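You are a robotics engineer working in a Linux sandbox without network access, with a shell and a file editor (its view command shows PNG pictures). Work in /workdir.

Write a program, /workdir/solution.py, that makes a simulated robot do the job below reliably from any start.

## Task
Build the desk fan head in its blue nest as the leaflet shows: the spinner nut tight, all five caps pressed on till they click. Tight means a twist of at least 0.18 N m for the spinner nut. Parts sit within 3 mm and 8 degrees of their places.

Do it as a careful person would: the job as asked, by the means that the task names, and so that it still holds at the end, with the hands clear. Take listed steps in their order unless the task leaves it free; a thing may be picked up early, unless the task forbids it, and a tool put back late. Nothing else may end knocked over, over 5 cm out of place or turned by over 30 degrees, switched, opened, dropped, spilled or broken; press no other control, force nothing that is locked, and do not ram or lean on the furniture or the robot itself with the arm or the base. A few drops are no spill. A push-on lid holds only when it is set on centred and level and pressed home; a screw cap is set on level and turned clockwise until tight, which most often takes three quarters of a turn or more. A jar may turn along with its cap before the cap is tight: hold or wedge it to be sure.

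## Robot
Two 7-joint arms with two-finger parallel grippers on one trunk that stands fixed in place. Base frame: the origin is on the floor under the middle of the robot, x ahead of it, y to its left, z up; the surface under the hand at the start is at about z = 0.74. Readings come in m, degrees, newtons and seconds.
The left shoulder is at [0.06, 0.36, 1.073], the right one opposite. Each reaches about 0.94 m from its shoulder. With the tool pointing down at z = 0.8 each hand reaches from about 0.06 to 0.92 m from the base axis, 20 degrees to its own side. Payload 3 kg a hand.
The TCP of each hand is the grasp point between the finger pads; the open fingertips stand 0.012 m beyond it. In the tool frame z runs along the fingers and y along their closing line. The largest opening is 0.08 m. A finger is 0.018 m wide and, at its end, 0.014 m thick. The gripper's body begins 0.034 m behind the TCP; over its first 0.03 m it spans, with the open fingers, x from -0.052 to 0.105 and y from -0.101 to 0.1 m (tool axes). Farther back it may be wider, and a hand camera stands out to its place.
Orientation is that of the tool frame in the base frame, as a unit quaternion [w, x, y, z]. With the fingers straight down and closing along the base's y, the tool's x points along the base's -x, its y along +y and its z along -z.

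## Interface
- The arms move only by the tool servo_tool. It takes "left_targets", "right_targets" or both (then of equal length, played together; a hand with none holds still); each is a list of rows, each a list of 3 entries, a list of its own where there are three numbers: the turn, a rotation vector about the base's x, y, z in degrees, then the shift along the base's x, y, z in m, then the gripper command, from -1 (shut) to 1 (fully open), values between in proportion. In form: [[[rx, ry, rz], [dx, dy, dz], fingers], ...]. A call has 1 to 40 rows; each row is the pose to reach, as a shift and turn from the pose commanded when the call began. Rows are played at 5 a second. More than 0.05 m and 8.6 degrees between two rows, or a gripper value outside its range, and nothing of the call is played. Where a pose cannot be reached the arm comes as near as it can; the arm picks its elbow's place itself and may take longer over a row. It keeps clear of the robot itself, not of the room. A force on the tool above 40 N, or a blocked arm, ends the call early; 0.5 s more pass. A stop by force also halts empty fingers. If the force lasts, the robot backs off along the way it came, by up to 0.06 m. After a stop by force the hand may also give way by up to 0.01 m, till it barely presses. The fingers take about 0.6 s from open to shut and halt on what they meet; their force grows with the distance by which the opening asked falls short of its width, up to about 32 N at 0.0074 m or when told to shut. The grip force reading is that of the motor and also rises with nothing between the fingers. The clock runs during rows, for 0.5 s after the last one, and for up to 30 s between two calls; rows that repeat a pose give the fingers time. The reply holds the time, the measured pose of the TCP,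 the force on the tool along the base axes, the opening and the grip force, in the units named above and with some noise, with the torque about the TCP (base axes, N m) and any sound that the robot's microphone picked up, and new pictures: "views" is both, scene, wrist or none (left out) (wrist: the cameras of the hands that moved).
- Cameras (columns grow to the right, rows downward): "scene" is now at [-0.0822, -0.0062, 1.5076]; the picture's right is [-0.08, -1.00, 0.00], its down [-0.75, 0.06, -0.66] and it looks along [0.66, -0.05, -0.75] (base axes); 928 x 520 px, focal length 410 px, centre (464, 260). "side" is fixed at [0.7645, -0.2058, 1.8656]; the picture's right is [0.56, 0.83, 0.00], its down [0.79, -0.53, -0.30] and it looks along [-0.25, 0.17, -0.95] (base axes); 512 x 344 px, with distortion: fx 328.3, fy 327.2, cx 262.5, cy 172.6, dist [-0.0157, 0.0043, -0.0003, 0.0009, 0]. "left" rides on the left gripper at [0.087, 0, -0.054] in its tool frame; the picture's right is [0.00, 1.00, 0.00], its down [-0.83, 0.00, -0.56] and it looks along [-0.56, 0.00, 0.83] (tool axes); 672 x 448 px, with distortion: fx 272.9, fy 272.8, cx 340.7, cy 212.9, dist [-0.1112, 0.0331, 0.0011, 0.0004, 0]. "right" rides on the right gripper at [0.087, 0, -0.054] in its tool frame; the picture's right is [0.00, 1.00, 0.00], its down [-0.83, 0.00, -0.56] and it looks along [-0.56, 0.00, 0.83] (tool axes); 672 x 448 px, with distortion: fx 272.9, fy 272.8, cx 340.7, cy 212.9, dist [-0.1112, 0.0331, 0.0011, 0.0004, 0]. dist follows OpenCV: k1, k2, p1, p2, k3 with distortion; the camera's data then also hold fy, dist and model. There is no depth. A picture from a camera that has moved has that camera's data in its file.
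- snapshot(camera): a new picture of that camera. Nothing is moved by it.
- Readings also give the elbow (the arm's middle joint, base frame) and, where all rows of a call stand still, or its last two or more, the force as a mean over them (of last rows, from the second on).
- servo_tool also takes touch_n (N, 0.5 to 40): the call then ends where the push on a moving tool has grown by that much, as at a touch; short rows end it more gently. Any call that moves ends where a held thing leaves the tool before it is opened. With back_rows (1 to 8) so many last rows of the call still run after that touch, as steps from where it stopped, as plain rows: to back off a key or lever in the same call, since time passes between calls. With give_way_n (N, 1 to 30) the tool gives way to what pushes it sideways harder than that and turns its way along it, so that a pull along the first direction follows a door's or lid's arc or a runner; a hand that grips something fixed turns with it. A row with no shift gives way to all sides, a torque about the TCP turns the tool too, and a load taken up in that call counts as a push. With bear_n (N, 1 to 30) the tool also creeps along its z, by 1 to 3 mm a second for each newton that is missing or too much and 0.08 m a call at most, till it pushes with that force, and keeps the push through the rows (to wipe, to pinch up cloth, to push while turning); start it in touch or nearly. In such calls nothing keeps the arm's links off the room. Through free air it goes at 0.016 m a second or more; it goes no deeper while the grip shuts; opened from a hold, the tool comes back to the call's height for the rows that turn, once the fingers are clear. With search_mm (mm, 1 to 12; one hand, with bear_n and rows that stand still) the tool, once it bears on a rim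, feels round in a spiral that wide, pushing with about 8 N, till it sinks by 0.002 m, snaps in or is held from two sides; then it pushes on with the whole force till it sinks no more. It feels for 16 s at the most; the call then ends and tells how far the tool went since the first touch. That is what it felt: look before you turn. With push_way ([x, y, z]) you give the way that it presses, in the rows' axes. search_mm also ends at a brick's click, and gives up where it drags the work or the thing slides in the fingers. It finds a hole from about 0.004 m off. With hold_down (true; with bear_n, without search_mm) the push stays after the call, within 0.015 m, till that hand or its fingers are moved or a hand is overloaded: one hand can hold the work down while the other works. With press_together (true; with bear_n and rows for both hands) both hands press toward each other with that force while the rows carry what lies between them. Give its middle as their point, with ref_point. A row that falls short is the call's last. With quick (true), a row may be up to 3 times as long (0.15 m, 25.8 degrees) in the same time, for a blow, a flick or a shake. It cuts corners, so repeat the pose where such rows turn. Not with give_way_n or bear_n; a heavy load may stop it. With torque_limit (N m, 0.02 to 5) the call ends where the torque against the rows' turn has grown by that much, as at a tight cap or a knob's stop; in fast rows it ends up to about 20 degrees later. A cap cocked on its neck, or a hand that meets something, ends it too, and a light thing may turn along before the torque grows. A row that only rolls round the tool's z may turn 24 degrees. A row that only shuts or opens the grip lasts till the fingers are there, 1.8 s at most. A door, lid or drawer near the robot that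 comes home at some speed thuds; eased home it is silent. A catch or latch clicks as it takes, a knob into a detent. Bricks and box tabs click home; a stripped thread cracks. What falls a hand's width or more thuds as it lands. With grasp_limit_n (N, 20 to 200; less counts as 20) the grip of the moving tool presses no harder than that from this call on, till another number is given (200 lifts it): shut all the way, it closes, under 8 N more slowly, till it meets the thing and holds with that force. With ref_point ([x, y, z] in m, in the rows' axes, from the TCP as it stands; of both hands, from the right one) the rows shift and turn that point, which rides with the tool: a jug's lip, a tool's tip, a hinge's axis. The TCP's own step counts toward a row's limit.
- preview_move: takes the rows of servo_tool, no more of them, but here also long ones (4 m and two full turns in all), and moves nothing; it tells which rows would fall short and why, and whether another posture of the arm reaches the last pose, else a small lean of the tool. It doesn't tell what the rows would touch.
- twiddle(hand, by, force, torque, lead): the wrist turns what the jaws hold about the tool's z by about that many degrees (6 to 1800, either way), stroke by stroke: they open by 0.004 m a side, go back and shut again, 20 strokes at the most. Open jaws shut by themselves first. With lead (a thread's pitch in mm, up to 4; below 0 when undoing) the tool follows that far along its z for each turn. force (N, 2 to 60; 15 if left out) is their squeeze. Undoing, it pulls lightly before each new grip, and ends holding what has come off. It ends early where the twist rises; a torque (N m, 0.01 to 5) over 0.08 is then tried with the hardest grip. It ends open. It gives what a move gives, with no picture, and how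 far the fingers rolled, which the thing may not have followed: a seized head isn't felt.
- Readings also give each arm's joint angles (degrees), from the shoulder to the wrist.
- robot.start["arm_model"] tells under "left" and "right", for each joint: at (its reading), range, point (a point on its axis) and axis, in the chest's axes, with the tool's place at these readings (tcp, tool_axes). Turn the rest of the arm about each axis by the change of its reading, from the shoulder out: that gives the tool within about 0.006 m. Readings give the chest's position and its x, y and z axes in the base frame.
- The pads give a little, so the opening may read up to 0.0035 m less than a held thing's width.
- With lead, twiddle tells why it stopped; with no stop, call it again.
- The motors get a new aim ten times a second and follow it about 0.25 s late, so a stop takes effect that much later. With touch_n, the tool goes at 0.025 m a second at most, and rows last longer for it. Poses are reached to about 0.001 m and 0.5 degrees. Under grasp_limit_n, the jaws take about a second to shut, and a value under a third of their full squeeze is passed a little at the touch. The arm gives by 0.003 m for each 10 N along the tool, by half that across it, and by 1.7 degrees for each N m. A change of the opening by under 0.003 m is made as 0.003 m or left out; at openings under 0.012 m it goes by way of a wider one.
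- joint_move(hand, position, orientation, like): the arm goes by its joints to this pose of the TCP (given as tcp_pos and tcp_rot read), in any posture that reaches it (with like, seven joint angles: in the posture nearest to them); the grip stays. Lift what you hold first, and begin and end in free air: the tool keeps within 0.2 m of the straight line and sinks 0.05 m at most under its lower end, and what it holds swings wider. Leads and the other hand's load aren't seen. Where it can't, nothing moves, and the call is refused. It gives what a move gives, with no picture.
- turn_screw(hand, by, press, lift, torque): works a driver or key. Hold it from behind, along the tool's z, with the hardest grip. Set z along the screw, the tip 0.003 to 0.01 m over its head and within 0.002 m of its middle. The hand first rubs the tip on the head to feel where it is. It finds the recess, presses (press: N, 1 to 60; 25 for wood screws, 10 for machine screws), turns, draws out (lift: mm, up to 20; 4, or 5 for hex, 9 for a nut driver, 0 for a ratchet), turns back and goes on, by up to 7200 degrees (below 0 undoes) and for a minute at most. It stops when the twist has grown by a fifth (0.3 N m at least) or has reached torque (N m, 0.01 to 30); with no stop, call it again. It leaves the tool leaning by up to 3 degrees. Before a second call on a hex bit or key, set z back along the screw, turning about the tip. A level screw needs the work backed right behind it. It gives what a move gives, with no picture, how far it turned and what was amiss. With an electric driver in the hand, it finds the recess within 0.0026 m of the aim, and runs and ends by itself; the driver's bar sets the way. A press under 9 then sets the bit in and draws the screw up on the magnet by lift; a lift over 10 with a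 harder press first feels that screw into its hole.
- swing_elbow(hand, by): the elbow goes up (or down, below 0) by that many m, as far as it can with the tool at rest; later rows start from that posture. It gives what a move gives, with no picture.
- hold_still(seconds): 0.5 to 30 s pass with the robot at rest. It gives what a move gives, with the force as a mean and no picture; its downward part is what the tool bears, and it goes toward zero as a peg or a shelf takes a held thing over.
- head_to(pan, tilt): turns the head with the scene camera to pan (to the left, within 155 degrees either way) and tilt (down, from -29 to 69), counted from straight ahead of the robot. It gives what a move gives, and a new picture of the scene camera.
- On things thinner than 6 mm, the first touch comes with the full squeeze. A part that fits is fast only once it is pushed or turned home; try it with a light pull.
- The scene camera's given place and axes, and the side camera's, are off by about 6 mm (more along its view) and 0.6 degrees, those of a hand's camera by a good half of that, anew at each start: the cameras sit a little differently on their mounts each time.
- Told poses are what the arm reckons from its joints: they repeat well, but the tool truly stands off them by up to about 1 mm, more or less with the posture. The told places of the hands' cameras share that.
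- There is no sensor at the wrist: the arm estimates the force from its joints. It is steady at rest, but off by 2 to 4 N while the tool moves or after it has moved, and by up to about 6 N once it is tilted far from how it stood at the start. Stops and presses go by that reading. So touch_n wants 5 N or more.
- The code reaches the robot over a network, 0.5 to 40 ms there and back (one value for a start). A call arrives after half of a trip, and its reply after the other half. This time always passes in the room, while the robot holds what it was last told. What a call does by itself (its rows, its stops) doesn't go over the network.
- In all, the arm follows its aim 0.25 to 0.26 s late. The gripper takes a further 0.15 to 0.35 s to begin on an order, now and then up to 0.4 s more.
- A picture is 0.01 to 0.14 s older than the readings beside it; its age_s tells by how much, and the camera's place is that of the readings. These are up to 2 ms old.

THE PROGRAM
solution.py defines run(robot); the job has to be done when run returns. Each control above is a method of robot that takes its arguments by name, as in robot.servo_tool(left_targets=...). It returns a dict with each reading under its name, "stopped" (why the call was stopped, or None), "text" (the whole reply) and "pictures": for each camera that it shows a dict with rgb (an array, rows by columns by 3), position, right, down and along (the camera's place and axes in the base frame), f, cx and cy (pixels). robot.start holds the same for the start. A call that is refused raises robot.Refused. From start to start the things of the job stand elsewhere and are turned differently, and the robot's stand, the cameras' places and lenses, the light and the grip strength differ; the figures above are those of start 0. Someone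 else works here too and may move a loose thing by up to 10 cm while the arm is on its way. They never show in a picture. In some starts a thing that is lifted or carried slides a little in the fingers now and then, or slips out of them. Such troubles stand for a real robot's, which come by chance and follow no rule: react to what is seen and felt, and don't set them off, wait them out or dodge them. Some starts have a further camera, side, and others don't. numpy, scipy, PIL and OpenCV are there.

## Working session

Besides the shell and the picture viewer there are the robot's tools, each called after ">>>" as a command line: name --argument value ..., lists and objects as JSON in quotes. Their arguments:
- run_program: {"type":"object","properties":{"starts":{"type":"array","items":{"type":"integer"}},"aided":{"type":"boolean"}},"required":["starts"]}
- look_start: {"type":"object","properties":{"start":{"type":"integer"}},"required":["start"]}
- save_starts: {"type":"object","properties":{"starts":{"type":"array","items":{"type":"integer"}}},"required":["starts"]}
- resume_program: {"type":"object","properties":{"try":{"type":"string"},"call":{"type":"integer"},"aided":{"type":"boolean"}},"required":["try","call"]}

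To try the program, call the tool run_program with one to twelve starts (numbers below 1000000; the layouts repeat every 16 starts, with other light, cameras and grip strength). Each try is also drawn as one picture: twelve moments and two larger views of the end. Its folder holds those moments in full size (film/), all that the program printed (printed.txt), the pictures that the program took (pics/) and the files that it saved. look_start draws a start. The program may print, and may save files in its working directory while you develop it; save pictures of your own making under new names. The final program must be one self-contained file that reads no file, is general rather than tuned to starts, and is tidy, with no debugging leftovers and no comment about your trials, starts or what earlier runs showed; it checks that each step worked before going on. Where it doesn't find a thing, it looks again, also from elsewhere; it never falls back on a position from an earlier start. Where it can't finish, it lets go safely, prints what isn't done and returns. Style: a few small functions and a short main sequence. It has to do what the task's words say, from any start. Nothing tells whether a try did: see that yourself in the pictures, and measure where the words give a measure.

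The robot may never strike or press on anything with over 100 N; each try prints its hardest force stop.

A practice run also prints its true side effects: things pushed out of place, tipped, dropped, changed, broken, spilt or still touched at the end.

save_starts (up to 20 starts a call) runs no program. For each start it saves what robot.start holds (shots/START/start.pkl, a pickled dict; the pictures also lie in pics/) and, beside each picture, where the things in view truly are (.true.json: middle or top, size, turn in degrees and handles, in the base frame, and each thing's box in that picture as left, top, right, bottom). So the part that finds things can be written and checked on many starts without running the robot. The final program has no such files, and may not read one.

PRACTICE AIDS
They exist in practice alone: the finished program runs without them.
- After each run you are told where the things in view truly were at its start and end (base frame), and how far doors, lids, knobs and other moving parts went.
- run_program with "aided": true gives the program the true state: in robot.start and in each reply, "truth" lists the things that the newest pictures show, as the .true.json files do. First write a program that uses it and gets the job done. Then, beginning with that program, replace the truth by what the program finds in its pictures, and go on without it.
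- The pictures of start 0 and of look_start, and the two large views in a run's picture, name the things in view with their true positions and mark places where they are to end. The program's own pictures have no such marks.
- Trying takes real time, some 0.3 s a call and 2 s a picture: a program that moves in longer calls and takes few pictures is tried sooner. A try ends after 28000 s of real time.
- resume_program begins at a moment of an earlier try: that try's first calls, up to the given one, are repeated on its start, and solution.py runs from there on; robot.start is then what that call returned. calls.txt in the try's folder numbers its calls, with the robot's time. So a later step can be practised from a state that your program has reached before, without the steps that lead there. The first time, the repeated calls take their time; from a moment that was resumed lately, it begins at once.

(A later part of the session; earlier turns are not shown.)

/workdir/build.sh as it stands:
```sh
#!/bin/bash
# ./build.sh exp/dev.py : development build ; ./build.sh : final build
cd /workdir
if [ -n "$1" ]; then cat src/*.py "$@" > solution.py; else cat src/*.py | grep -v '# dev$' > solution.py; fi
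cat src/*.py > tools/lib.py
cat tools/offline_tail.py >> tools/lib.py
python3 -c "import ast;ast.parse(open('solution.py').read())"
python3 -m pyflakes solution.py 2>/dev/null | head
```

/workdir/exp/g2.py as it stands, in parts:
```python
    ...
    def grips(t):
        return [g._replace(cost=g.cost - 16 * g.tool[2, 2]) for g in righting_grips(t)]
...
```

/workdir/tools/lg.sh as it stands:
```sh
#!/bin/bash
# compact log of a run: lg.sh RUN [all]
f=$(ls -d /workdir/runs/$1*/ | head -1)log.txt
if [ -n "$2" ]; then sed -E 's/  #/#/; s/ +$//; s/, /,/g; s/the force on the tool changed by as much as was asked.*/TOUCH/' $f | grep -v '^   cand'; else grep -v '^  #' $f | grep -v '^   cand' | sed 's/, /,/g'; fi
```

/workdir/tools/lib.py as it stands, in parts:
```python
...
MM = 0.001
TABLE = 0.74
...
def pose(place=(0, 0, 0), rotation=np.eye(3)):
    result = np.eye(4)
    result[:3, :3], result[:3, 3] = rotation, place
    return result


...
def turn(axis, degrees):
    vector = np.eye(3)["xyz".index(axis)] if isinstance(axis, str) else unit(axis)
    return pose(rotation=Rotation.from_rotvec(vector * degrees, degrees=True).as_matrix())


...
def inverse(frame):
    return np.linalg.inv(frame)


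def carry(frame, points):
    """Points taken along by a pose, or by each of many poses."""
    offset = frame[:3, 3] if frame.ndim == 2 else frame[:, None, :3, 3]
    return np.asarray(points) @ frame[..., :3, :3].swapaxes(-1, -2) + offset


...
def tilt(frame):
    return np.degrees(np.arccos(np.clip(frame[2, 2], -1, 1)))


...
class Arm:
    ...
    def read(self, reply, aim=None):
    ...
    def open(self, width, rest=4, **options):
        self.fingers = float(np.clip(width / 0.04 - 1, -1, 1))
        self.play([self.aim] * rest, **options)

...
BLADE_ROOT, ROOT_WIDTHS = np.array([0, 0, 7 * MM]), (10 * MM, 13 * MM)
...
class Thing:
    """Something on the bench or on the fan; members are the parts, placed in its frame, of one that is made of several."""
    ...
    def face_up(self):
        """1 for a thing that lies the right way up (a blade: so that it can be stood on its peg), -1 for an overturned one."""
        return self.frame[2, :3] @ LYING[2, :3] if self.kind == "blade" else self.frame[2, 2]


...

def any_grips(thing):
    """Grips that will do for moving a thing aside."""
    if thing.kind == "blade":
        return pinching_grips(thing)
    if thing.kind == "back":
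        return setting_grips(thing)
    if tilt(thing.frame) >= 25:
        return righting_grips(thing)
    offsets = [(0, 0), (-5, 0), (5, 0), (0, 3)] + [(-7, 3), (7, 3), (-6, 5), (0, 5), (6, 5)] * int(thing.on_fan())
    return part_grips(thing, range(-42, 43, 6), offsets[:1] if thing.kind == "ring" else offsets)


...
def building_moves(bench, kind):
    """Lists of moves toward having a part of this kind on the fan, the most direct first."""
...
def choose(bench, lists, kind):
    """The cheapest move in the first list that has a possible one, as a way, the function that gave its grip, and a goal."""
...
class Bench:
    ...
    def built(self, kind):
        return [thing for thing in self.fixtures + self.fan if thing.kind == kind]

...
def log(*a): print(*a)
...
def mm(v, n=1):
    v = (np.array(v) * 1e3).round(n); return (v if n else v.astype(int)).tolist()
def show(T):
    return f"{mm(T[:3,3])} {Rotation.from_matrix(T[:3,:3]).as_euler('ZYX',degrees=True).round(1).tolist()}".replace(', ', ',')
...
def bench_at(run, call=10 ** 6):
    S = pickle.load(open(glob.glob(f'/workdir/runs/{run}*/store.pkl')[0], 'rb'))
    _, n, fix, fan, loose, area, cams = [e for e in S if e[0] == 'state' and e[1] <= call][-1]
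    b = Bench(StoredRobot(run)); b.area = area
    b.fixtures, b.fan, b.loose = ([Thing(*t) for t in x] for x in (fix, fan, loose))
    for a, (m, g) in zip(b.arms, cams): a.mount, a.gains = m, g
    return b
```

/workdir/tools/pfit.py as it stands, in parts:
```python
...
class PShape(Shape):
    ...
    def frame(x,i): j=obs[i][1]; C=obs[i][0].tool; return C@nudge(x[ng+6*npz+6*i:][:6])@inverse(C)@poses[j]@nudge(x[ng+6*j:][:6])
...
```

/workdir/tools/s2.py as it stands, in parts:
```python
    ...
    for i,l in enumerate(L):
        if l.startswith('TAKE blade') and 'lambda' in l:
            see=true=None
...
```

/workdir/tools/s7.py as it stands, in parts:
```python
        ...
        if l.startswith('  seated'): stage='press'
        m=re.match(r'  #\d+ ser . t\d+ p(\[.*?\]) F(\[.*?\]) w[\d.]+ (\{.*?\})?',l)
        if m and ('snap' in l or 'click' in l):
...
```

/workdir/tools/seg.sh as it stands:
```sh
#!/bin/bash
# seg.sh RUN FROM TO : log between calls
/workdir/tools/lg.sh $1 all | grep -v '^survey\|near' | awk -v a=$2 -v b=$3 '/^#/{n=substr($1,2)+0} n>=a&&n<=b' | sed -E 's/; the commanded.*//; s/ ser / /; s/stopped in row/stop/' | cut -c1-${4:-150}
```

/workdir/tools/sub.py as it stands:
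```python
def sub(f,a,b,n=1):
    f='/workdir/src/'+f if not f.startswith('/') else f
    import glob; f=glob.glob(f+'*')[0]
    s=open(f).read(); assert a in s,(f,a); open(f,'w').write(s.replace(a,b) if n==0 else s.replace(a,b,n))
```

```bash
cd /workdir && tools/seg.sh 045_start53 712 726 200; echo; tools/seg.sh 035_start26 750 758 200; echo; tools/seg.sh 045_start51 486 496 200;  echo; tools/seg.sh 045_start51 611 618 200; echo; tools/seg.sh 045_start55 406 414 200; echo; tools/seg.sh 032_start24 210 216 200
```

```text
#713 r t1209 p[697.0,-288.0,798.4] F[0.8,0.6,-0.1] w50.1
#714 r t1211 p[646.5,-237.5,808.6] F[0.0,-0.7,0.1] w50.1
#716 r t1212 p[697.4,-289.1,799.0] F[-0.4,-0.1,1.2] w50.1
  see blade [0.4,0.5,0.2] [-0.2,-0.5,-0.4] 0.81 0.79 3 [669.1,-275.5,749.2] [-48.4,16.6,-44.5]
      true [0.7,-0.5,0.5] tilt 47 47
#718 r t1215 p[697.3,-288.9,799.0] F[-0.5,0.0,1.2] w50.1
#719 r t1216 p[698.4,-287.9,799.0] F[-1.0,-0.7,0.7] w50.1
#720 r t1219 p[698.2,-288.3,753.9] F[0.6,0.2,1.9] w50.1 {'touch_n': 7}
#721 r t1222 p[698.7,-288.3,756.0] F[-1.1,-0.5,4.7] w40.3 {'grasp_limit_n': 20}
#722 r t1223 p[698.5,-288.7,758.1] F[-4.9,-1.4,8.3] w38.6 {'grasp_limit_n': 200}
  shut 38.6 [16.7,49.8]
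#723 r t1224 p[697.9,-287.3,765.0] F[-1.6,-0.8,10.0] w25.8  stop 2 (right hand): the force on the tool passed its limit at 40 N (the readings are from after the stop)
#724 r t1225 p[698.4,-287.7,771.6] F[0.5,1.6,-0.1] w0.0  stop 2 (right hand): the force on the tool passed its limit at 69 N (the readings are from after the stop)
FAILED the blade has slipped out of the fingers
#725 r t1226 p[698.5,-287.8,772.7] F[-0.6,1.0,0.0] w10.1
#726 r t1227 p[698.0,-287.9,787.1] F[-1.2,0.8,0.5] w10.1

#751 l t1330 p[637.2,73.7,800.7] F[-0.9,0.7,1.3] w67.5
#752 l t1330 p[639.9,67.8,800.2] F[-0.4,2.6,1.0] w67.5
#753 l t1333 p[640.0,67.7,755.0] F[-1.0,0.6,1.3] w67.5 {'touch_n': 7}
#754 l t1336 p[639.7,67.3,758.3] F[-2.8,0.6,7.3] w56.4 {'grasp_limit_n': 20}
#755 l t1337 p[639.7,67.4,758.8] F[-3.3,1.1,8.3] w55.5 {'grasp_limit_n': 200}
  shut 55.5 [23.4,66.7]
#756 l t1338 p[640.2,69.2,764.2] F[-0.4,1.3,3.1] w36.3  stop 2 (left hand): the force on the tool passed its limit at 60 N (the readings are from after the stop)
#757 l t1340 p[639.9,69.1,986.4] F[-0.1,1.7,0.6] w0.0
FAILED the blade has slipped out of the fingers
#758 l t1342 p[639.8,69.3,987.5] F[-0.2,1.6,0.9] w9.9

#487 l t812 p[467.1,-232.2,798.8] F[-1.4,2.7,-0.4] w50.5
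  see blade [1.1,-0.1,-0.0] [0.7,0.2,-2.6] 0.82 0.81 3 [465.2,-195.1,749.8] [-94.4,16.8,-45.1]
      true [-0.0,-0.5,-0.5] tilt 47 47
#489 l t815 p[467.1,-232.2,799.0] F[-1.4,2.7,-0.2] w50.5
#490 l t816 p[469.5,-234.3,798.8] F[-1.1,1.4,-0.1] w50.5
#491 l t818 p[469.1,-234.8,754.1] F[0.6,0.3,1.8] w50.5 {'touch_n': 7}
#492 l t820 p[468.9,-236.8,759.3] F[-0.4,0.2,6.4] w11.0 {'grasp_limit_n': 20} stop 1 (left hand): the force on the tool passed its limit at 40 N (the readings are from after the stop)
#493 l t821 p[467.6,-236.9,759.8] F[-0.5,-0.4,6.6] w0.0 {'grasp_limit_n': 200}
  shut 0.0 [16.0,49.9]
FAILED the fingers did not get hold of the blade
#494 l t824 p[467.5,-236.5,760.2] F[1.7,-0.4,1.5] w10.0
#495 l t825 p[468.2,-236.2,772.4] F[0.7,-0.5,-0.6] w10.0
#496 l t827 p[468.5,-236.0,988.5] F[-1.5,-1.4,-0.6] w10.0

#612 l t1044 p[599.0,230.9,798.8] F[-1.0,0.9,-1.3] w32.0
#613 l t1045 p[599.7,229.6,798.9] F[-1.1,0.8,-0.8] w32.0
#614 l t1048 p[599.0,229.9,754.3] F[-2.3,1.4,-0.3] w32.0 {'touch_n': 7}
#615 l t1048 p[599.7,228.5,754.9] F[-1.6,0.4,-1.1] w20.0 {'grasp_limit_n': 20} stop 1 (left hand): the force on the tool passed its limit at 40 N (the readings are from after the stop)
#616 l t1050 p[599.2,228.7,754.8] F[-2.1,0.8,-0.7] w12.0 {'grasp_limit_n': 200}
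  shut 12.0 [10.0,13.0]
  load blade [1.7,0.6,3.9] [-6.9,-6.7,44.9] 0.58 w 12.0 tcp [3.4,0.1,3.7] [-179.5,7.5,-179.6]
      true [0.7,0.9,-0.1] tilt 7 7
#618 l t1052 p[599.2,228.7,754.7] F[-2.2,0.7,-0.7] w15.0

#406 r t676 p[409.7,15.1,805.0] F[1.4,0.2,0.8] w33.4
  see blade [-0.0,0.1,-0.4] [0.0,0.8,-0.2] 0.77 0.76 3 [414.5,12.2,746.2] [108.1,-2.0,-79.8]
      true [-0.7,0.4,0.1] tilt 79 80
#408 r t679 p[409.5,15.3,805.0] F[1.4,0.2,0.7] w33.4
#409 r t680 p[410.2,15.2,805.1] F[1.6,-0.5,0.7] w33.4
#410 r t683 p[410.3,15.1,760.3] F[2.1,-1.0,0.6] w33.4 {'touch_n': 7}
#411 r t684 p[410.6,15.0,763.2] F[1.3,-1.3,0.8] w13.1 {'grasp_limit_n': 20} stop 1 (right hand): the force on the tool passed its limit at 40 N (the readings are from after the stop)
#412 r t686 p[410.7,15.4,763.2] F[1.8,-0.5,-0.8] w12.9 {'grasp_limit_n': 200}
  shut 12.9 [9.0,33.8]
  load blade [-1.4,-9.1,4.2] [15.1,2.8,79.9] 0.11 w 12.9 tcp [4.1,0.0,8.6] [-179.9,13.8,-180.0]
      true [5.3,2.0,-6.6] tilt 86 13
#414 r t686 p[410.8,15.4,778.2] F[2.0,-0.8,-1.0] w12.9

#210 l t293 p[499.4,440.2,799.4] F[0.6,-2.2,0.3] w25.3
#212 l t294 p[498.4,457.4,792.9] F[0.3,-2.0,0.1] w25.3
#213 l t297 p[498.6,457.4,763.4] F[-0.4,-0.7,-0.4] w25.3 {'touch_n': 7}
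#214 l t298 p[502.9,459.3,766.9] F[0.7,-0.1,0.7] w11.3  stop 1 (left hand): the force on the tool passed its limit at 60 N (the readings are from after the stop)
  shut 11.3 [10.0,13.0]
  load blade [-0.4,4.0,4.9] [-2.3,-1.0,24.6] 0.49 w 11.3 tcp [5.1,0.3,20.0] [-179.7,2.7,179.9]
      true [-0.8,0.0,0.9] tilt 27 24
T (20,12,5,1.5) -0.4 11.3 [-462.9,458.3,-769.3] [52.6,10.2,17.2]
#216 l t299 p[502.7,459.2,777.1] F[-1.3,-1.0,0.1] w11.3
```

```bash
cd /workdir && cat > tools/s6.py <<'EOF'
import re,glob,sys
sys.path.insert(0,'tools')
from lib import *
def P(p,e): return pose(np.array(eval(p))*MM, Rotation.from_euler('ZYX',eval(e),degrees=True).as_matrix())
rows=[]
for f in sorted(sum((glob.glob(f'runs/{p}*/log.txt') for p in sys.argv[1:]),[])):
    L=open(f).read().split('\n')
    for i,l in enumerate(L):
        if l.startswith('TAKE blade') and 'any_grips' in l:
            T=P(*re.findall(r'\[.*?\]',l)); out=[]; B=None; w=None
            for j,x in enumerate(L[i+1:i+90],i+1):
                if x.startswith('---'): break
                if x.startswith('  see'): B=P(*re.findall(r'\[.*?\]',x)[-2:]); ag=x.split()[4]; tr=L[j+1].split()[-2:]
                if "'touch_n': 7" in x and w is None: T[:3,3]=np.array(eval(re.search(r'p(\[.*?\])',x)[1]))*MM; call=x.split()[0]
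                if "'grasp_limit_n': 200" in x and w is None: dz=eval(re.search(r'p(\[.*?\])',x)[1])[2]-T[2,3]/MM
                if 'passed its' in x: out.append('F'+re.search(r'limit at (\d+)',x)[1])
                if x.startswith('  shut') and w is None: w=float(x.split()[1]); e=eval(re.search(r'\[.*?\]',x)[0])[0]/0.4
                if x.startswith('FAILED'): out.append(x[11:38]); break
                if x.startswith('  lies'): out.append('ok '+' '.join(x.split()[-2:]))
            if w is not None:
                R=inverse(B)@T; pad=carry(R,(0,0,6*MM))
                rows.append((round(e),f"{f[5:16]:11} {call:6} up{Thing('blade',B).face_up():5.2f} z{(B[2,3]-TABLE)/MM:3.0f} ag{ag} {'/'.join(tr)} pad{mm(pad,0)} y{R[:3,1].round(1).tolist()} lean{tilt(T@turn('y',180)):.0f} exp{e:.0f} got{w:.0f} dz{dz:.1f} {' '.join(out)}".replace(', ',',')))
for r in sorted(rows): print(r[1])
EOF
python3 tools/s6.py 03 04
```

```text
Traceback (most recent call last):
  File "/workdir/tools/s6.py", line 22, in <module>
    rows.append((round(e),f"{f[5:16]:11} {call:6} up{Thing('blade',B).face_up():5.2f} z{(B[2,3]-TABLE)/MM:3.0f} ag{ag} {'/'.join(tr)} pad{mm(pad,0)} y{R[:3,1].round(1).tolist()} lean{tilt(T@turn('y',180)):.0f} exp{e:.0f} got{w:.0f} dz{dz:.1f} {' '.join(out)}".replace(', ',',')))
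                                                                                                                                                                                                                                           ^^
NameError: name 'dz' is not defined
```

```bash
cd /workdir && sed -i 's/out=\[\]; B=None; w=None/out=[]; B=None; w=None; dz=-9/' tools/s6.py && python3 tools/s6.py 03 04 | sed 's/fingers did not get hold of/NOHOLD/; s/blade has slipped out of th/SLIP/; s/_start/_/'
```

```text
035_44 #646   up 0.96 z 10 ag0.82 43/42 pad[4,-6,15] y[-0.0,-0.7,-0.7] lean0 exp10 got0 dz5.1 NOHOLD
035_44 #687   up 0.96 z 10 ag0.8 42/42 pad[0,-6,14] y[-0.0,-0.7,-0.7] lean0 exp10 got0 dz6.5 NOHOLD
035_31 #382   up 0.77 z  5 ag0.79 81/81 pad[0,-11,6] y[0.0,0.2,1.0] lean0 exp11 got13 dz0.0 ok 0.85 1.0
045_49 #572   up 0.80 z  7 ag0.7 79/79 pad[0,-11,7] y[-0.0,0.2,1.0] lean0 exp11 got1 dz0.1 NOHOLD
045_49 #614   up 1.00 z 11 ag0.63 47/47 pad[-3,-5,13] y[-0.0,0.7,0.7] lean0 exp12 got0 dz0.4 NOHOLD
045_49 #654   up 1.00 z 10 ag0.74 47/47 pad[-3,-5,14] y[0.0,-0.7,-0.7] lean0 exp12 got0 dz0.1 NOHOLD
045_49 #815   up 1.00 z 11 ag0.7 47/47 pad[-4,-5,14] y[-0.0,0.7,0.7] lean0 exp12 got0 dz1.3 NOHOLD
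045_49 #855   up 1.00 z 10 ag0.75 47/47 pad[-3,-6,14] y[0.0,-0.7,-0.7] lean0 exp12 got0 dz0.2 NOHOLD
045_49 #896   up 1.00 z 10 ag0.72 47/47 pad[-2,-6,14] y[0.0,-0.7,-0.7] lean0 exp12 got1 dz3.0 NOHOLD
035_44 #727   up 0.84 z 12 ag0.54 16/15 pad[0,0,3] y[0.5,-0.9,-0.1] lean12 exp15 got14 dz0.0 ok 0.87 1.0
035_37 #744   up 0.93 z 11 ag0.8 33/32 pad[4,0,4] y[-0.0,-0.9,-0.4] lean0 exp16 got12 dz0.1 ok 0.85 1.0
045_54 #565   up 0.91 z 15 ag0.68 65/65 pad[4,-7,7] y[-0.0,-0.4,-0.9] lean0 exp16 got13 dz0.4 ok 0.85 1.0
043_26 #483   up 0.92 z 23 ag0.7 65/65 pad[-2,-7,6] y[-0.0,0.4,0.9] lean12 exp17 got13 dz0.2 ok 0.94 1.0
035_26 #878   up 1.00 z  9 ag0.83 47/47 pad[-3,-2,10] y[-0.3,-0.6,-0.7] lean12 exp18 got19 dz-0.1 ok 0.98 1.0
045_54 #406   up 1.00 z 10 ag0.78 45/45 pad[-3,-3,9] y[-0.7,0.6,0.4] lean0 exp18 got15 dz2.9 ok 1.0 1.0
045_51 #374   up 1.00 z 10 ag0.72 48/47 pad[-1,-2,6] y[-0.0,-0.7,-0.7] lean0 exp19 got12 dz0.9 ok 0.85 1.0
030_3/ #362   up 1.00 z 10 ag0.73 0.4]/w31.8 pad[72,3,37] y[-0.8,-0.2,-0.6] lean42 exp21 got12 dz-9.0 ok 0.43 -0.94 ok 0.86 1.0
030_3/ #294   up 1.00 z  9 ag0.84 -1.6]/w30.0 pad[5,-1,5] y[-0.0,-0.7,-0.7] lean42 exp22 got12 dz-9.0 ok 0.48 1.0
031_20 #365   up-0.88 z 19 ag0.52 47/139 pad[5,-1,4] y[0.1,0.8,0.6] lean42 exp22 got17 dz-9.0 ok 0.48 1.0
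035_29 #404   up 1.00 z 10 ag0.72 47/47 pad[4,-1,3] y[-0.0,-0.7,-0.7] lean12 exp22 got12 dz-0.5 ok 0.87 1.0
035_44 #526   up 1.00 z 10 ag0.75 47/47 pad[4,0,3] y[0.0,-0.7,-0.7] lean24 exp22 got12 dz-0.1 ok 0.85 1.0
045_55 #410   up 0.77 z  6 ag0.77 79/80 pad[4,-7,4] y[-0.0,0.2,1.0] lean0 exp22 got13 dz2.9 F40 ok 0.86 1.0
030_3/ #124   up-0.93 z 13 ag0.82 1.0]/w29.6 pad[5,1,2] y[0.1,0.7,0.7] lean42 exp23 got12 dz-9.0 ok 0.51 1.0
030_3/ #158   up 1.00 z  9 ag0.83 -0.4]/w30.3 pad[0,0,4] y[0.0,-0.7,-0.7] lean24 exp23 got12 dz-9.0 ok 0.48 1.0
030_3/ #16    up 1.00 z  9 ag0.75 -0.8]/w32.2 pad[42,7,30] y[-0.9,0.5,0.1] lean42 exp23 got12 dz-9.0 ok 0.42 1.0 ok 0.86 1.0
030_3/ #192   up-0.93 z 14 ag0.81 0.3]/w30.0 pad[4,1,3] y[0.0,0.7,0.7] lean48 exp23 got11 dz-9.0 ok 0.6 1.0
030_3/ #226   up 1.00 z 10 ag0.83 -0.4]/w30.3 pad[4,-1,4] y[0.0,-0.7,-0.7] lean36 exp23 got12 dz-9.0 ok 0.51 1.0
030_3/ #260   up-0.93 z 14 ag0.81 -1.0]/w30.0 pad[0,1,2] y[0.0,0.7,0.7] lean48 exp23 got11 dz-9.0 ok 0.61 1.0
030_3/ #328   up-0.93 z 14 ag0.84 -0.5]/w30.0 pad[4,0,2] y[-0.0,0.7,0.7] lean42 exp23 got12 dz-9.0 ok 0.54 1.0
030_3/ #90    up 1.00 z 10 ag0.84 -1.1]/w30.0 pad[1,0,3] y[0.0,-0.7,-0.7] lean24 exp23 got12 dz-9.0 ok 0.35 1.0
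031_18 #599   up-0.93 z 14 ag0.81 136/136 pad[4,0,3] y[-0.0,0.7,0.7] lean24 exp23 got11 dz-9.0 ok 0.37 -0.94
031_18 #634   up-0.93 z 13 ag0.81 136/135 pad[4,1,2] y[0.1,0.7,0.7] lean36 exp23 got11 dz-9.0 ok 0.41 0.98
031_18 #703   up-0.93 z 14 ag0.79 136/135 pad[1,1,3] y[0.0,0.7,0.7] lean42 exp23 got11 dz-9.0 right arm refused a move: i
031_23 #657   up-0.93 z 14 ag0.8 136/135 pad[0,0,3] y[0.0,0.7,0.7] lean36 exp23 got11 dz-9.0 ok 0.43 1.0
031_23 #731   up-0.93 z 14 ag0.8 136/135 pad[4,1,2] y[-0.0,0.7,0.7] lean48 exp23 got11 dz-9.0 ok 0.55 1.0
035_26 #572   up 1.00 z 10 ag0.78 47/47 pad[0,-1,3] y[0.0,0.7,0.7] lean0 exp23 got12 dz0.0 ok 0.86 1.0
035_27 #370   up 1.00 z 10 ag0.7 47/47 pad[0,0,3] y[-0.0,0.7,0.7] lean12 exp23 got12 dz0.4 ok 0.86 1.0
035_37 #88    up 1.00 z 10 ag0.81 47/47 pad[0,0,3] y[-0.0,-0.7,-0.7] lean24 exp23 got12 dz0.4 ok 0.87 1.0
043_26 #297   up-0.93 z 14 ag0.78 136/135 pad[5,0,2] y[0.0,0.7,0.7] lean48 exp23 got11 dz0.1 ok 0.57 1.0
043_26 #644   up-0.93 z 14 ag0.82 136/136 pad[4,1,2] y[-0.0,0.7,0.7] lean42 exp23 got11 dz0.1 ok 0.51 1.0
045_48 #441   up-0.93 z 14 ag0.76 136/136 pad[4,-1,5] y[0.0,0.7,0.7] lean0 exp23 got12 dz0.2 blade is not where it was p
045_48 #533   up-0.93 z 14 ag0.79 136/135 pad[0,1,2] y[0.0,0.7,0.7] lean48 exp23 got11 dz0.1 ok 0.56 1.0
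045_49 #1023  up-0.93 z 15 ag0.77 136/135 pad[1,-1,4] y[0.0,0.7,0.7] lean42 exp23 got11 dz0.0 ok 0.53 1.0
045_53 #89    up 1.00 z  9 ag0.82 47/46 pad[4,0,3] y[0.0,-0.7,-0.7] lean24 exp23 got12 dz0.2 ok 0.86 1.0
045_48 #395   up 1.00 z 10 ag0.74 47/47 pad[0,0,3] y[0.2,0.6,0.7] lean12 exp24 got24 dz-0.1 SLIP
045_49 #978   up 0.97 z 23 ag0.79 58/57 pad[1,0,3] y[-0.0,-0.6,-0.8] lean0 exp24 got12 dz0.0 SLIP
031_23 #905   up 0.91 z 22 ag0.77 70/70 pad[0,1,2] y[-0.0,0.4,0.9] lean0 exp25 got25 dz-9.0 ok 0.91 1.0
035_25 #471   up 0.92 z  8 ag0.76 62/62 pad[0,0,2] y[-0.0,-0.5,-0.9] lean0 exp25 got25 dz0.1 ok 0.93 1.0
035_27 #549   up 0.83 z  8 ag0.77 65/64 pad[1,0,3] y[-0.5,0.3,0.8] lean0 exp25 got25 dz0.0 ok 0.85 1.0
035_30 #438   up 0.76 z  6 ag0.74 76/77 pad[0,-1,3] y[0.0,-0.2,-1.0] lean0 exp25 got25 dz0.3 ok 0.85 1.0
045_48 #280   up 0.75 z  7 ag0.72 78/78 pad[0,-3,3] y[-0.0,0.2,1.0] lean0 exp25 got25 dz0.1 ok 0.86 1.0
045_50 #468   up 0.80 z  6 ag0.75 74/74 pad[0,-1,2] y[-0.0,-0.3,-1.0] lean0 exp25 got25 dz0.1 ok 0.88 1.0
031_18 #462   up 0.80 z  7 ag0.82 74/74 pad[4,0,3] y[-0.0,-0.3,-1.0] lean0 exp26 got25 dz-9.0 ok 0.88 1.0
031_24 #487   up 0.92 z 15 ag0.71 65/65 pad[-1,-4,5] y[-0.3,0.4,0.9] lean12 exp26 got17 dz-9.0 ok 0.92 1.0
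035_36 #54    up 0.93 z 10 ag0.69 63/63 pad[1,1,4] y[0.3,0.4,0.9] lean12 exp26 got25 dz0.0 ok 0.97 1.0
045_54 #525   up 0.87 z 12 ag0.76 66/66 pad[26,-8,6] y[-0.5,0.3,0.8] lean0 exp38 got5 dz-0.2 NOHOLD
045_51 #491   up 1.00 z 10 ag0.82 47/47 pad[38,-2,12] y[-0.7,-0.3,-0.6] lean0 exp40 got0 dz5.7 F40 NOHOLD
031_22 #392   up 0.87 z 12 ag0.79 66/66 pad[37,1,7] y[0.7,0.3,0.6] lean12 exp42 got41 dz-9.0 ok 0.96 1.0
043_26 #51    up 0.93 z 65 ag0.86 33/33 pad[39,2,8] y[0.5,0.7,0.5] lean0 exp42 got41 dz0.4 SLIP
045_53 #720   up 1.00 z  9 ag0.81 47/47 pad[28,5,14] y[-0.5,-0.5,-0.7] lean0 exp42 got39 dz4.2 F40 F69 SLIP
035_30 #618   up 1.00 z 10 ag0.76 47/46 pad[36,-4,11] y[0.2,-0.7,-0.6] lean12 exp45 got44 dz0.1 ok 0.98 1.0
031_23 #578   up 1.00 z 10 ag0.82 47/47 pad[37,-2,11] y[0.0,0.7,0.7] lean0 exp46 got45 dz-9.0 ok 1.0 1.0
045_53 #763   up 1.00 z  9 ag0.8 47/47 pad[37,-2,11] y[0.0,-0.7,-0.7] lean0 exp46 got45 dz0.0 ok 1.0 1.0
045_55 #528   up 1.00 z 11 ag0.8 47/47 pad[37,-1,11] y[-0.0,0.7,0.7] lean0 exp46 got45 dz-0.1 ok 1.0 1.0
045_52 #688   up 0.67 z 13 ag0.72 6/6 pad[24,6,16] y[-0.0,1.0,-0.1] lean0 exp47 got0 dz1.7 NOHOLD
035_26 #794   up 1.00 z  9 ag0.82 47/46 pad[18,3,12] y[0.8,0.2,0.5] lean12 exp57 got49 dz5.8 SLIP
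035_36 #811   up 0.67 z 14 ag0.78 6/6 pad[24,-2,17] y[-1.0,-0.0,-0.1] lean12 exp57 got57 dz0.0 ok 0.85 1.0
031_17 #632   up 0.79 z  5 ag0.8 79/80 pad[24,-2,7] y[1.0,-0.0,0.0] lean0 exp58 got57 dz-9.0 ok 0.86 1.0
031_17 #821   up 1.00 z 10 ag0.82 47/47 pad[24,-3,5] y[-0.9,0.4,-0.0] lean0 exp58 got57 dz-9.0 ok 1.0 1.0
035_26 #753   up 1.00 z 10 ag0.74 47/46 pad[19,3,10] y[0.7,0.4,0.6] lean12 exp58 got56 dz3.8 F60 SLIP
035_26 #836   up 1.00 z 10 ag0.81 47/46 pad[20,3,10] y[0.7,0.4,0.6] lean12 exp58 got56 dz4.4 SLIP
043_26 #602   up 1.00 z 10 ag0.76 47/46 pad[20,3,10] y[0.7,0.4,0.6] lean12 exp58 got55 dz3.9 SLIP
045_49 #695   up 0.79 z  6 ag0.73 79/79 pad[23,-4,5] y[-1.0,0.0,-0.0] lean12 exp58 got57 dz0.1 ok 0.87 1.0
045_49 #938   up 1.00 z 11 ag0.76 47/47 pad[23,-3,5] y[-0.9,0.4,-0.0] lean0 exp58 got7 dz15.7 NOHOLD
045_51 #532   up 1.00 z 10 ag0.79 47/47 pad[21,-7,5] y[-0.9,0.4,-0.0] lean12 exp58 got28 dz3.5 ok 0.98 1.0
031_20 #630   up 1.00 z 10 ag0.76 47/47 pad[23,-2,7] y[-1.0,0.2,-0.2] lean12 exp59 got58 dz-9.0 ok 0.98 1.0
031_23 #863   up-0.93 z 14 ag0.82 136/135 pad[26,4,4] y[0.7,0.6,0.5] lean48 exp59 got60 dz-9.0 SLIP
035_31 #500   up 1.00 z 10 ag0.73 47/47 pad[24,0,7] y[1.0,-0.2,0.2] lean0 exp59 got58 dz0.1 ok 1.0 1.0
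035_31 #616   up 1.00 z 10 ag0.78 47/47 pad[23,-2,8] y[-1.0,0.2,-0.2] lean12 exp59 got58 dz0.1 ok 0.98 1.0
035_36 #595   up 1.00 z 11 ag0.79 47/47 pad[23,-2,7] y[-1.0,0.2,-0.2] lean12 exp59 got58 dz0.0 ok 0.98 1.0
045_52 #569   up 1.00 z 10 ag0.8 47/48 pad[23,-2,7] y[-1.0,0.2,-0.2] lean12 exp59 got58 dz0.0 ok 0.97 1.0
031_22 #502   up 1.00 z 10 ag0.78 45/45 pad[23,1,8] y[0.9,0.0,0.4] lean0 exp60 got58 dz-9.0 ok 1.0 1.0
045_52 #734   up 0.32 z 14 ag0.56 25/25 pad[23,-7,4] y[0.0,-0.9,0.4] lean0 exp60 got58 dz0.0 ok 0.75 1.0
031_22 #281   up 0.83 z 11 ag0.84 15/14 pad[26,-3,4] y[-0.9,-0.2,-0.2] lean12 exp61 got60 dz-9.0 ok 0.86 1.0
031_23 #363   up 0.76 z  6 ag0.8 79/80 pad[24,0,10] y[1.0,0.1,0.3] lean0 exp61 got59 dz-9.0 ok 0.88 1.0
045_54 #292   up 0.82 z 10 ag0.8 15/13 pad[25,-3,5] y[-0.9,-0.3,-0.2] lean12 exp61 got60 dz0.0 ok 0.85 1.0
031_20 #520   up 0.83 z  7 ag0.73 71/71 pad[22,3,9] y[-0.9,-0.2,-0.5] lean0 exp62 got61 dz-9.0 ok 0.88 1.0
031_20 #54    up 0.93 z  9 ag0.82 63/63 pad[22,2,9] y[0.9,0.2,0.5] lean12 exp62 got61 dz-9.0 ok 0.98 1.0
035_25 #589   up 0.99 z 11 ag0.83 39/39 pad[24,-2,5] y[-0.9,-0.0,-0.4] lean0 exp62 got59 dz0.0 ok 0.98 1.0
035_36 #476   up 0.82 z  7 ag0.74 71/72 pad[22,3,9] y[0.9,0.2,0.5] lean0 exp62 got62 dz0.0 ok 0.88 1.0
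045_52 #451   up 0.82 z  6 ag0.76 71/72 pad[22,3,9] y[0.9,0.2,0.5] lean0 exp62 got62 dz0.1 ok 0.88 1.0
045_52 #95    up 0.93 z  9 ag0.81 63/63 pad[22,2,9] y[0.9,0.2,0.5] lean12 exp62 got61 dz0.0 ok 0.98 1.0
```

```bash
cd /workdir && cat > tools/s8.py <<'EOF'
import re,glob,sys,collections
D=collections.defaultdict(list)
for f in sorted(sum((glob.glob(f'runs/{p}*/log.txt') for p in sys.argv[1:]),[])):
    L=open(f).read().split('\n'); z=lambda x: eval(re.search(r'p(\[.*?\])',x)[1])[2]
    for i,l in enumerate(L):
        if l.startswith('TAKE'): k=re.sub(r' (left|right) \S+','',l.split('[')[0])[5:]
        if l.startswith('  shut') and "limit_n': 20}" in L[i-2]:
            try: D[k].append(round(z(L[i-1])-z(L[i-3]),1))
            except Exception: pass
for k,v in D.items(): print(k,len(v),sorted(v)[:2],sorted(v)[-6:])
EOF
python3 tools/s8.py 035 045
cd tools && python3 - <<'EOF'
from sub import sub
sub('74', '''# tool is the tool's pose on the part as it lies, held its pose on the part once the fingers are shut (None if not known).
Grip = namedtuple("Grip", "tool held width opening cost upends", defaults=(0, False))''',
'''# tool is the tool's pose on the part as it lies, held its pose on the part once the fingers are shut (None if not known).
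# A grip that is not firm is a last resort.
Grip = namedtuple("Grip", "tool held width opening cost upends firm", defaults=(0, False, True))''')
sub('74', '''            grips.append(Grip(tool, None, width, extent + 7 * MM, cost))
''','''            holds_root = width < 28 * MM and carry(inverse(tool), BLADE_ROOT)[2] < 12.5 * MM and x < 10
            squarely = abs(tool[0, 1]) > 0.87 and width > 55 * MM or abs(tool[0, 1]) < 0.25 and x > 30
            grips.append(Grip(tool, None, width, extent + 7 * MM, cost, firm=holds_root or squarely))
''')
sub('76', '''    if not grips or goal and not goal.seats:
''','''    grips = [grip for grip in grips if grip.firm or bench.setbacks > 3]
    if not grips or goal and not goal.seats:
''')
EOF
cd .. && ./build.sh exp/dev.py && cat > tmp/t1.py <<'EOF'
import sys; sys.path.insert(0,'/workdir/tools')
from lib import *
for run,call in [('035_start44',646),('045_start49',572),('045_start49',614),('045_start49',815),('045_start49',938),('045_start54',525),('045_start51',491),('043_start26',51),('045_start53',720),('045_start52',688),('035_start26',753),('043_start26',602),('035_start31',382)]:
    try: b=bench_at(run,call)
    except Exception as e: print(run,e); continue
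    t=time.time()
    try:
        w,g,goal=choose(b,building_moves(b,'blade'),'blade')
        print(run,call,w.thing.kind,mm(w.thing.frame[:3,3],0),round(w.cost,1),mm(w.grip.width,0),mm(carry(w.grip.tool,(0,0,6*MM)),0),w.grip.tool[:3,1].round(1),'of',[mm(t.frame[:3,3],0) for t in b.loose if t.kind=='blade'],round(time.time()-t))
    except Failed as e: print(run,call,e,[mm(t.frame[:3,3],0) for t in b.loose if t.kind=='blade'],mm(b.fan[0].frame[:2,3],0),show(b.built('rack')[0].frame))
EOF
python3 tmp/t1.py
```

```text
spacer setting_grips back  18 [-0.1, -0.1] [0.1, 0.1, 0.1, 0.1, 0.1, 0.1]
hub setting_grips back  17 [-0.2, -0.1] [0.0, 0.1, 0.1, 0.1, 0.1, 0.1]
blade root_grips hub  102 [-0.4, -0.3] [0.3, 0.3, 0.4, 0.4, 0.6, 0.7]
blade <lambda> rack  169 [-1.0, -0.8] [0.5, 0.5, 0.6, 0.6, 0.8, 0.8]
blade any_grips None  57 [-0.5, -0.2] [4.4, 5.1, 5.7, 5.8, 6.5, 15.7]
disc setting_grips back  16 [0.0, 0.0] [0.1, 0.1, 0.1, 0.1, 0.1, 0.1]
nut setting_grips back  16 [-0.1, -0.1] [0.0, 0.1, 0.1, 0.1, 0.1, 1.0]
ring setting_grips back  17 [-0.1, 0.0] [0.1, 0.1, 0.1, 0.1, 0.1, 0.1]
guard setting_grips back  16 [-0.9, -0.1] [0.0, 0.0, 0.0, 0.1, 0.3, 0.3]
stud cap setting_grips guard  84 [-0.9, -0.9] [0.1, 0.1, 0.1, 0.1, 0.2, 1.0]
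centre cap setting_grips guard  14 [-0.2, -0.1] [0.1, 0.1, 0.1, 0.1, 0.1, 0.1]
back any_grips None  5 [-0.2, -0.2] [-0.2, -0.2, 0.0, 0.1, 0.2]
spacer any_grips None  1 [0.1] [0.1]
back setting_grips nest  5 [-0.3, 0.0] [-0.3, 0.0, 0.0, 0.0, 0.1]
stud cap any_grips None  3 [-0.1, 0.1] [-0.1, 0.1, 0.1]
blade root_grips rack  4 [0.1, 0.1] [0.1, 0.1, 0.1, 0.1]
nut any_grips None  2 [-0.1, 0.0] [-0.1, 0.0]
hub any_grips None  1 [-0.2] [-0.2]
035_start44 646 blade [667, 55, 750] 4.2 46 [38, 2, 8] [ 0.  -0.7 -0.7] of [[667, 55, 750]] 4
045_start49 572 blade [563, -72, 747] 3.1 22 [0, -7, 3] [-0.   0.2  1. ] of [[672, 132, 749], [563, -72, 747]] 6
045_start49 614 blade [565, -65, 747] 3.2 58 [24, 0, 5] [ 1. -0.  0.] of [[671, 131, 751], [565, -65, 747]] 7
045_start49 815 blade [660, 119, 751] 3.4 17 [-2, -3, 10] [0.  0.7 0.7] of [[660, 119, 751]] 3
045_start49 938 blade [660, 106, 751] 3.6 59 [23, -3, 5] [-0.9  0.4 -0. ] of [[660, 106, 751]] 3
045_start54 525 no blade can be taken [[514, 293, 751]] [656, -20] [517.7,240.4,739.1] [0.1,-0.0,-0.0]
045_start51 491 blade [465, -194, 750] 3.7 61 [25, -2, 5] [-0.9 -0.  -0.4] of [[465, -194, 750]] 3
043_start26 51 blade [620, -66, 805] 5.9 18 [1, -2, 11] [ 0.5 -0.7 -0.5] of [[480, 381, 749], [597, 375, 749], [619, 65, 749], [498, 315, 761], [620, -66, 805]] 5
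045_start53 720 blade [669, -276, 749] 2.8 45 [37, -1, 12] [0.2 0.6 0.7] of [[669, -276, 749]] 2
045_start52 688 blade [466, 105, 754] 7.4 59 [25, -3, 18] [1.  0.3 0.1] of [[466, 105, 754]] 4
035_start26 753 blade [620, 65, 748] 6.1 18 [-4, -2, 10] [0.2 0.6 0.7] of [[620, 65, 748]] 3
043_start26 602 blade [619, 65, 749] 5.7 18 [-4, -2, 10] [-0.2 -0.6 -0.7] of [[619, 65, 749]] 3
035_start31 382 blade [409, 105, 743] 3.2 58 [24, -3, 7] [ 1.  0. -0.] of [[669, 0, 749], [418, -40, 750], [409, 105, 743]] 8
```

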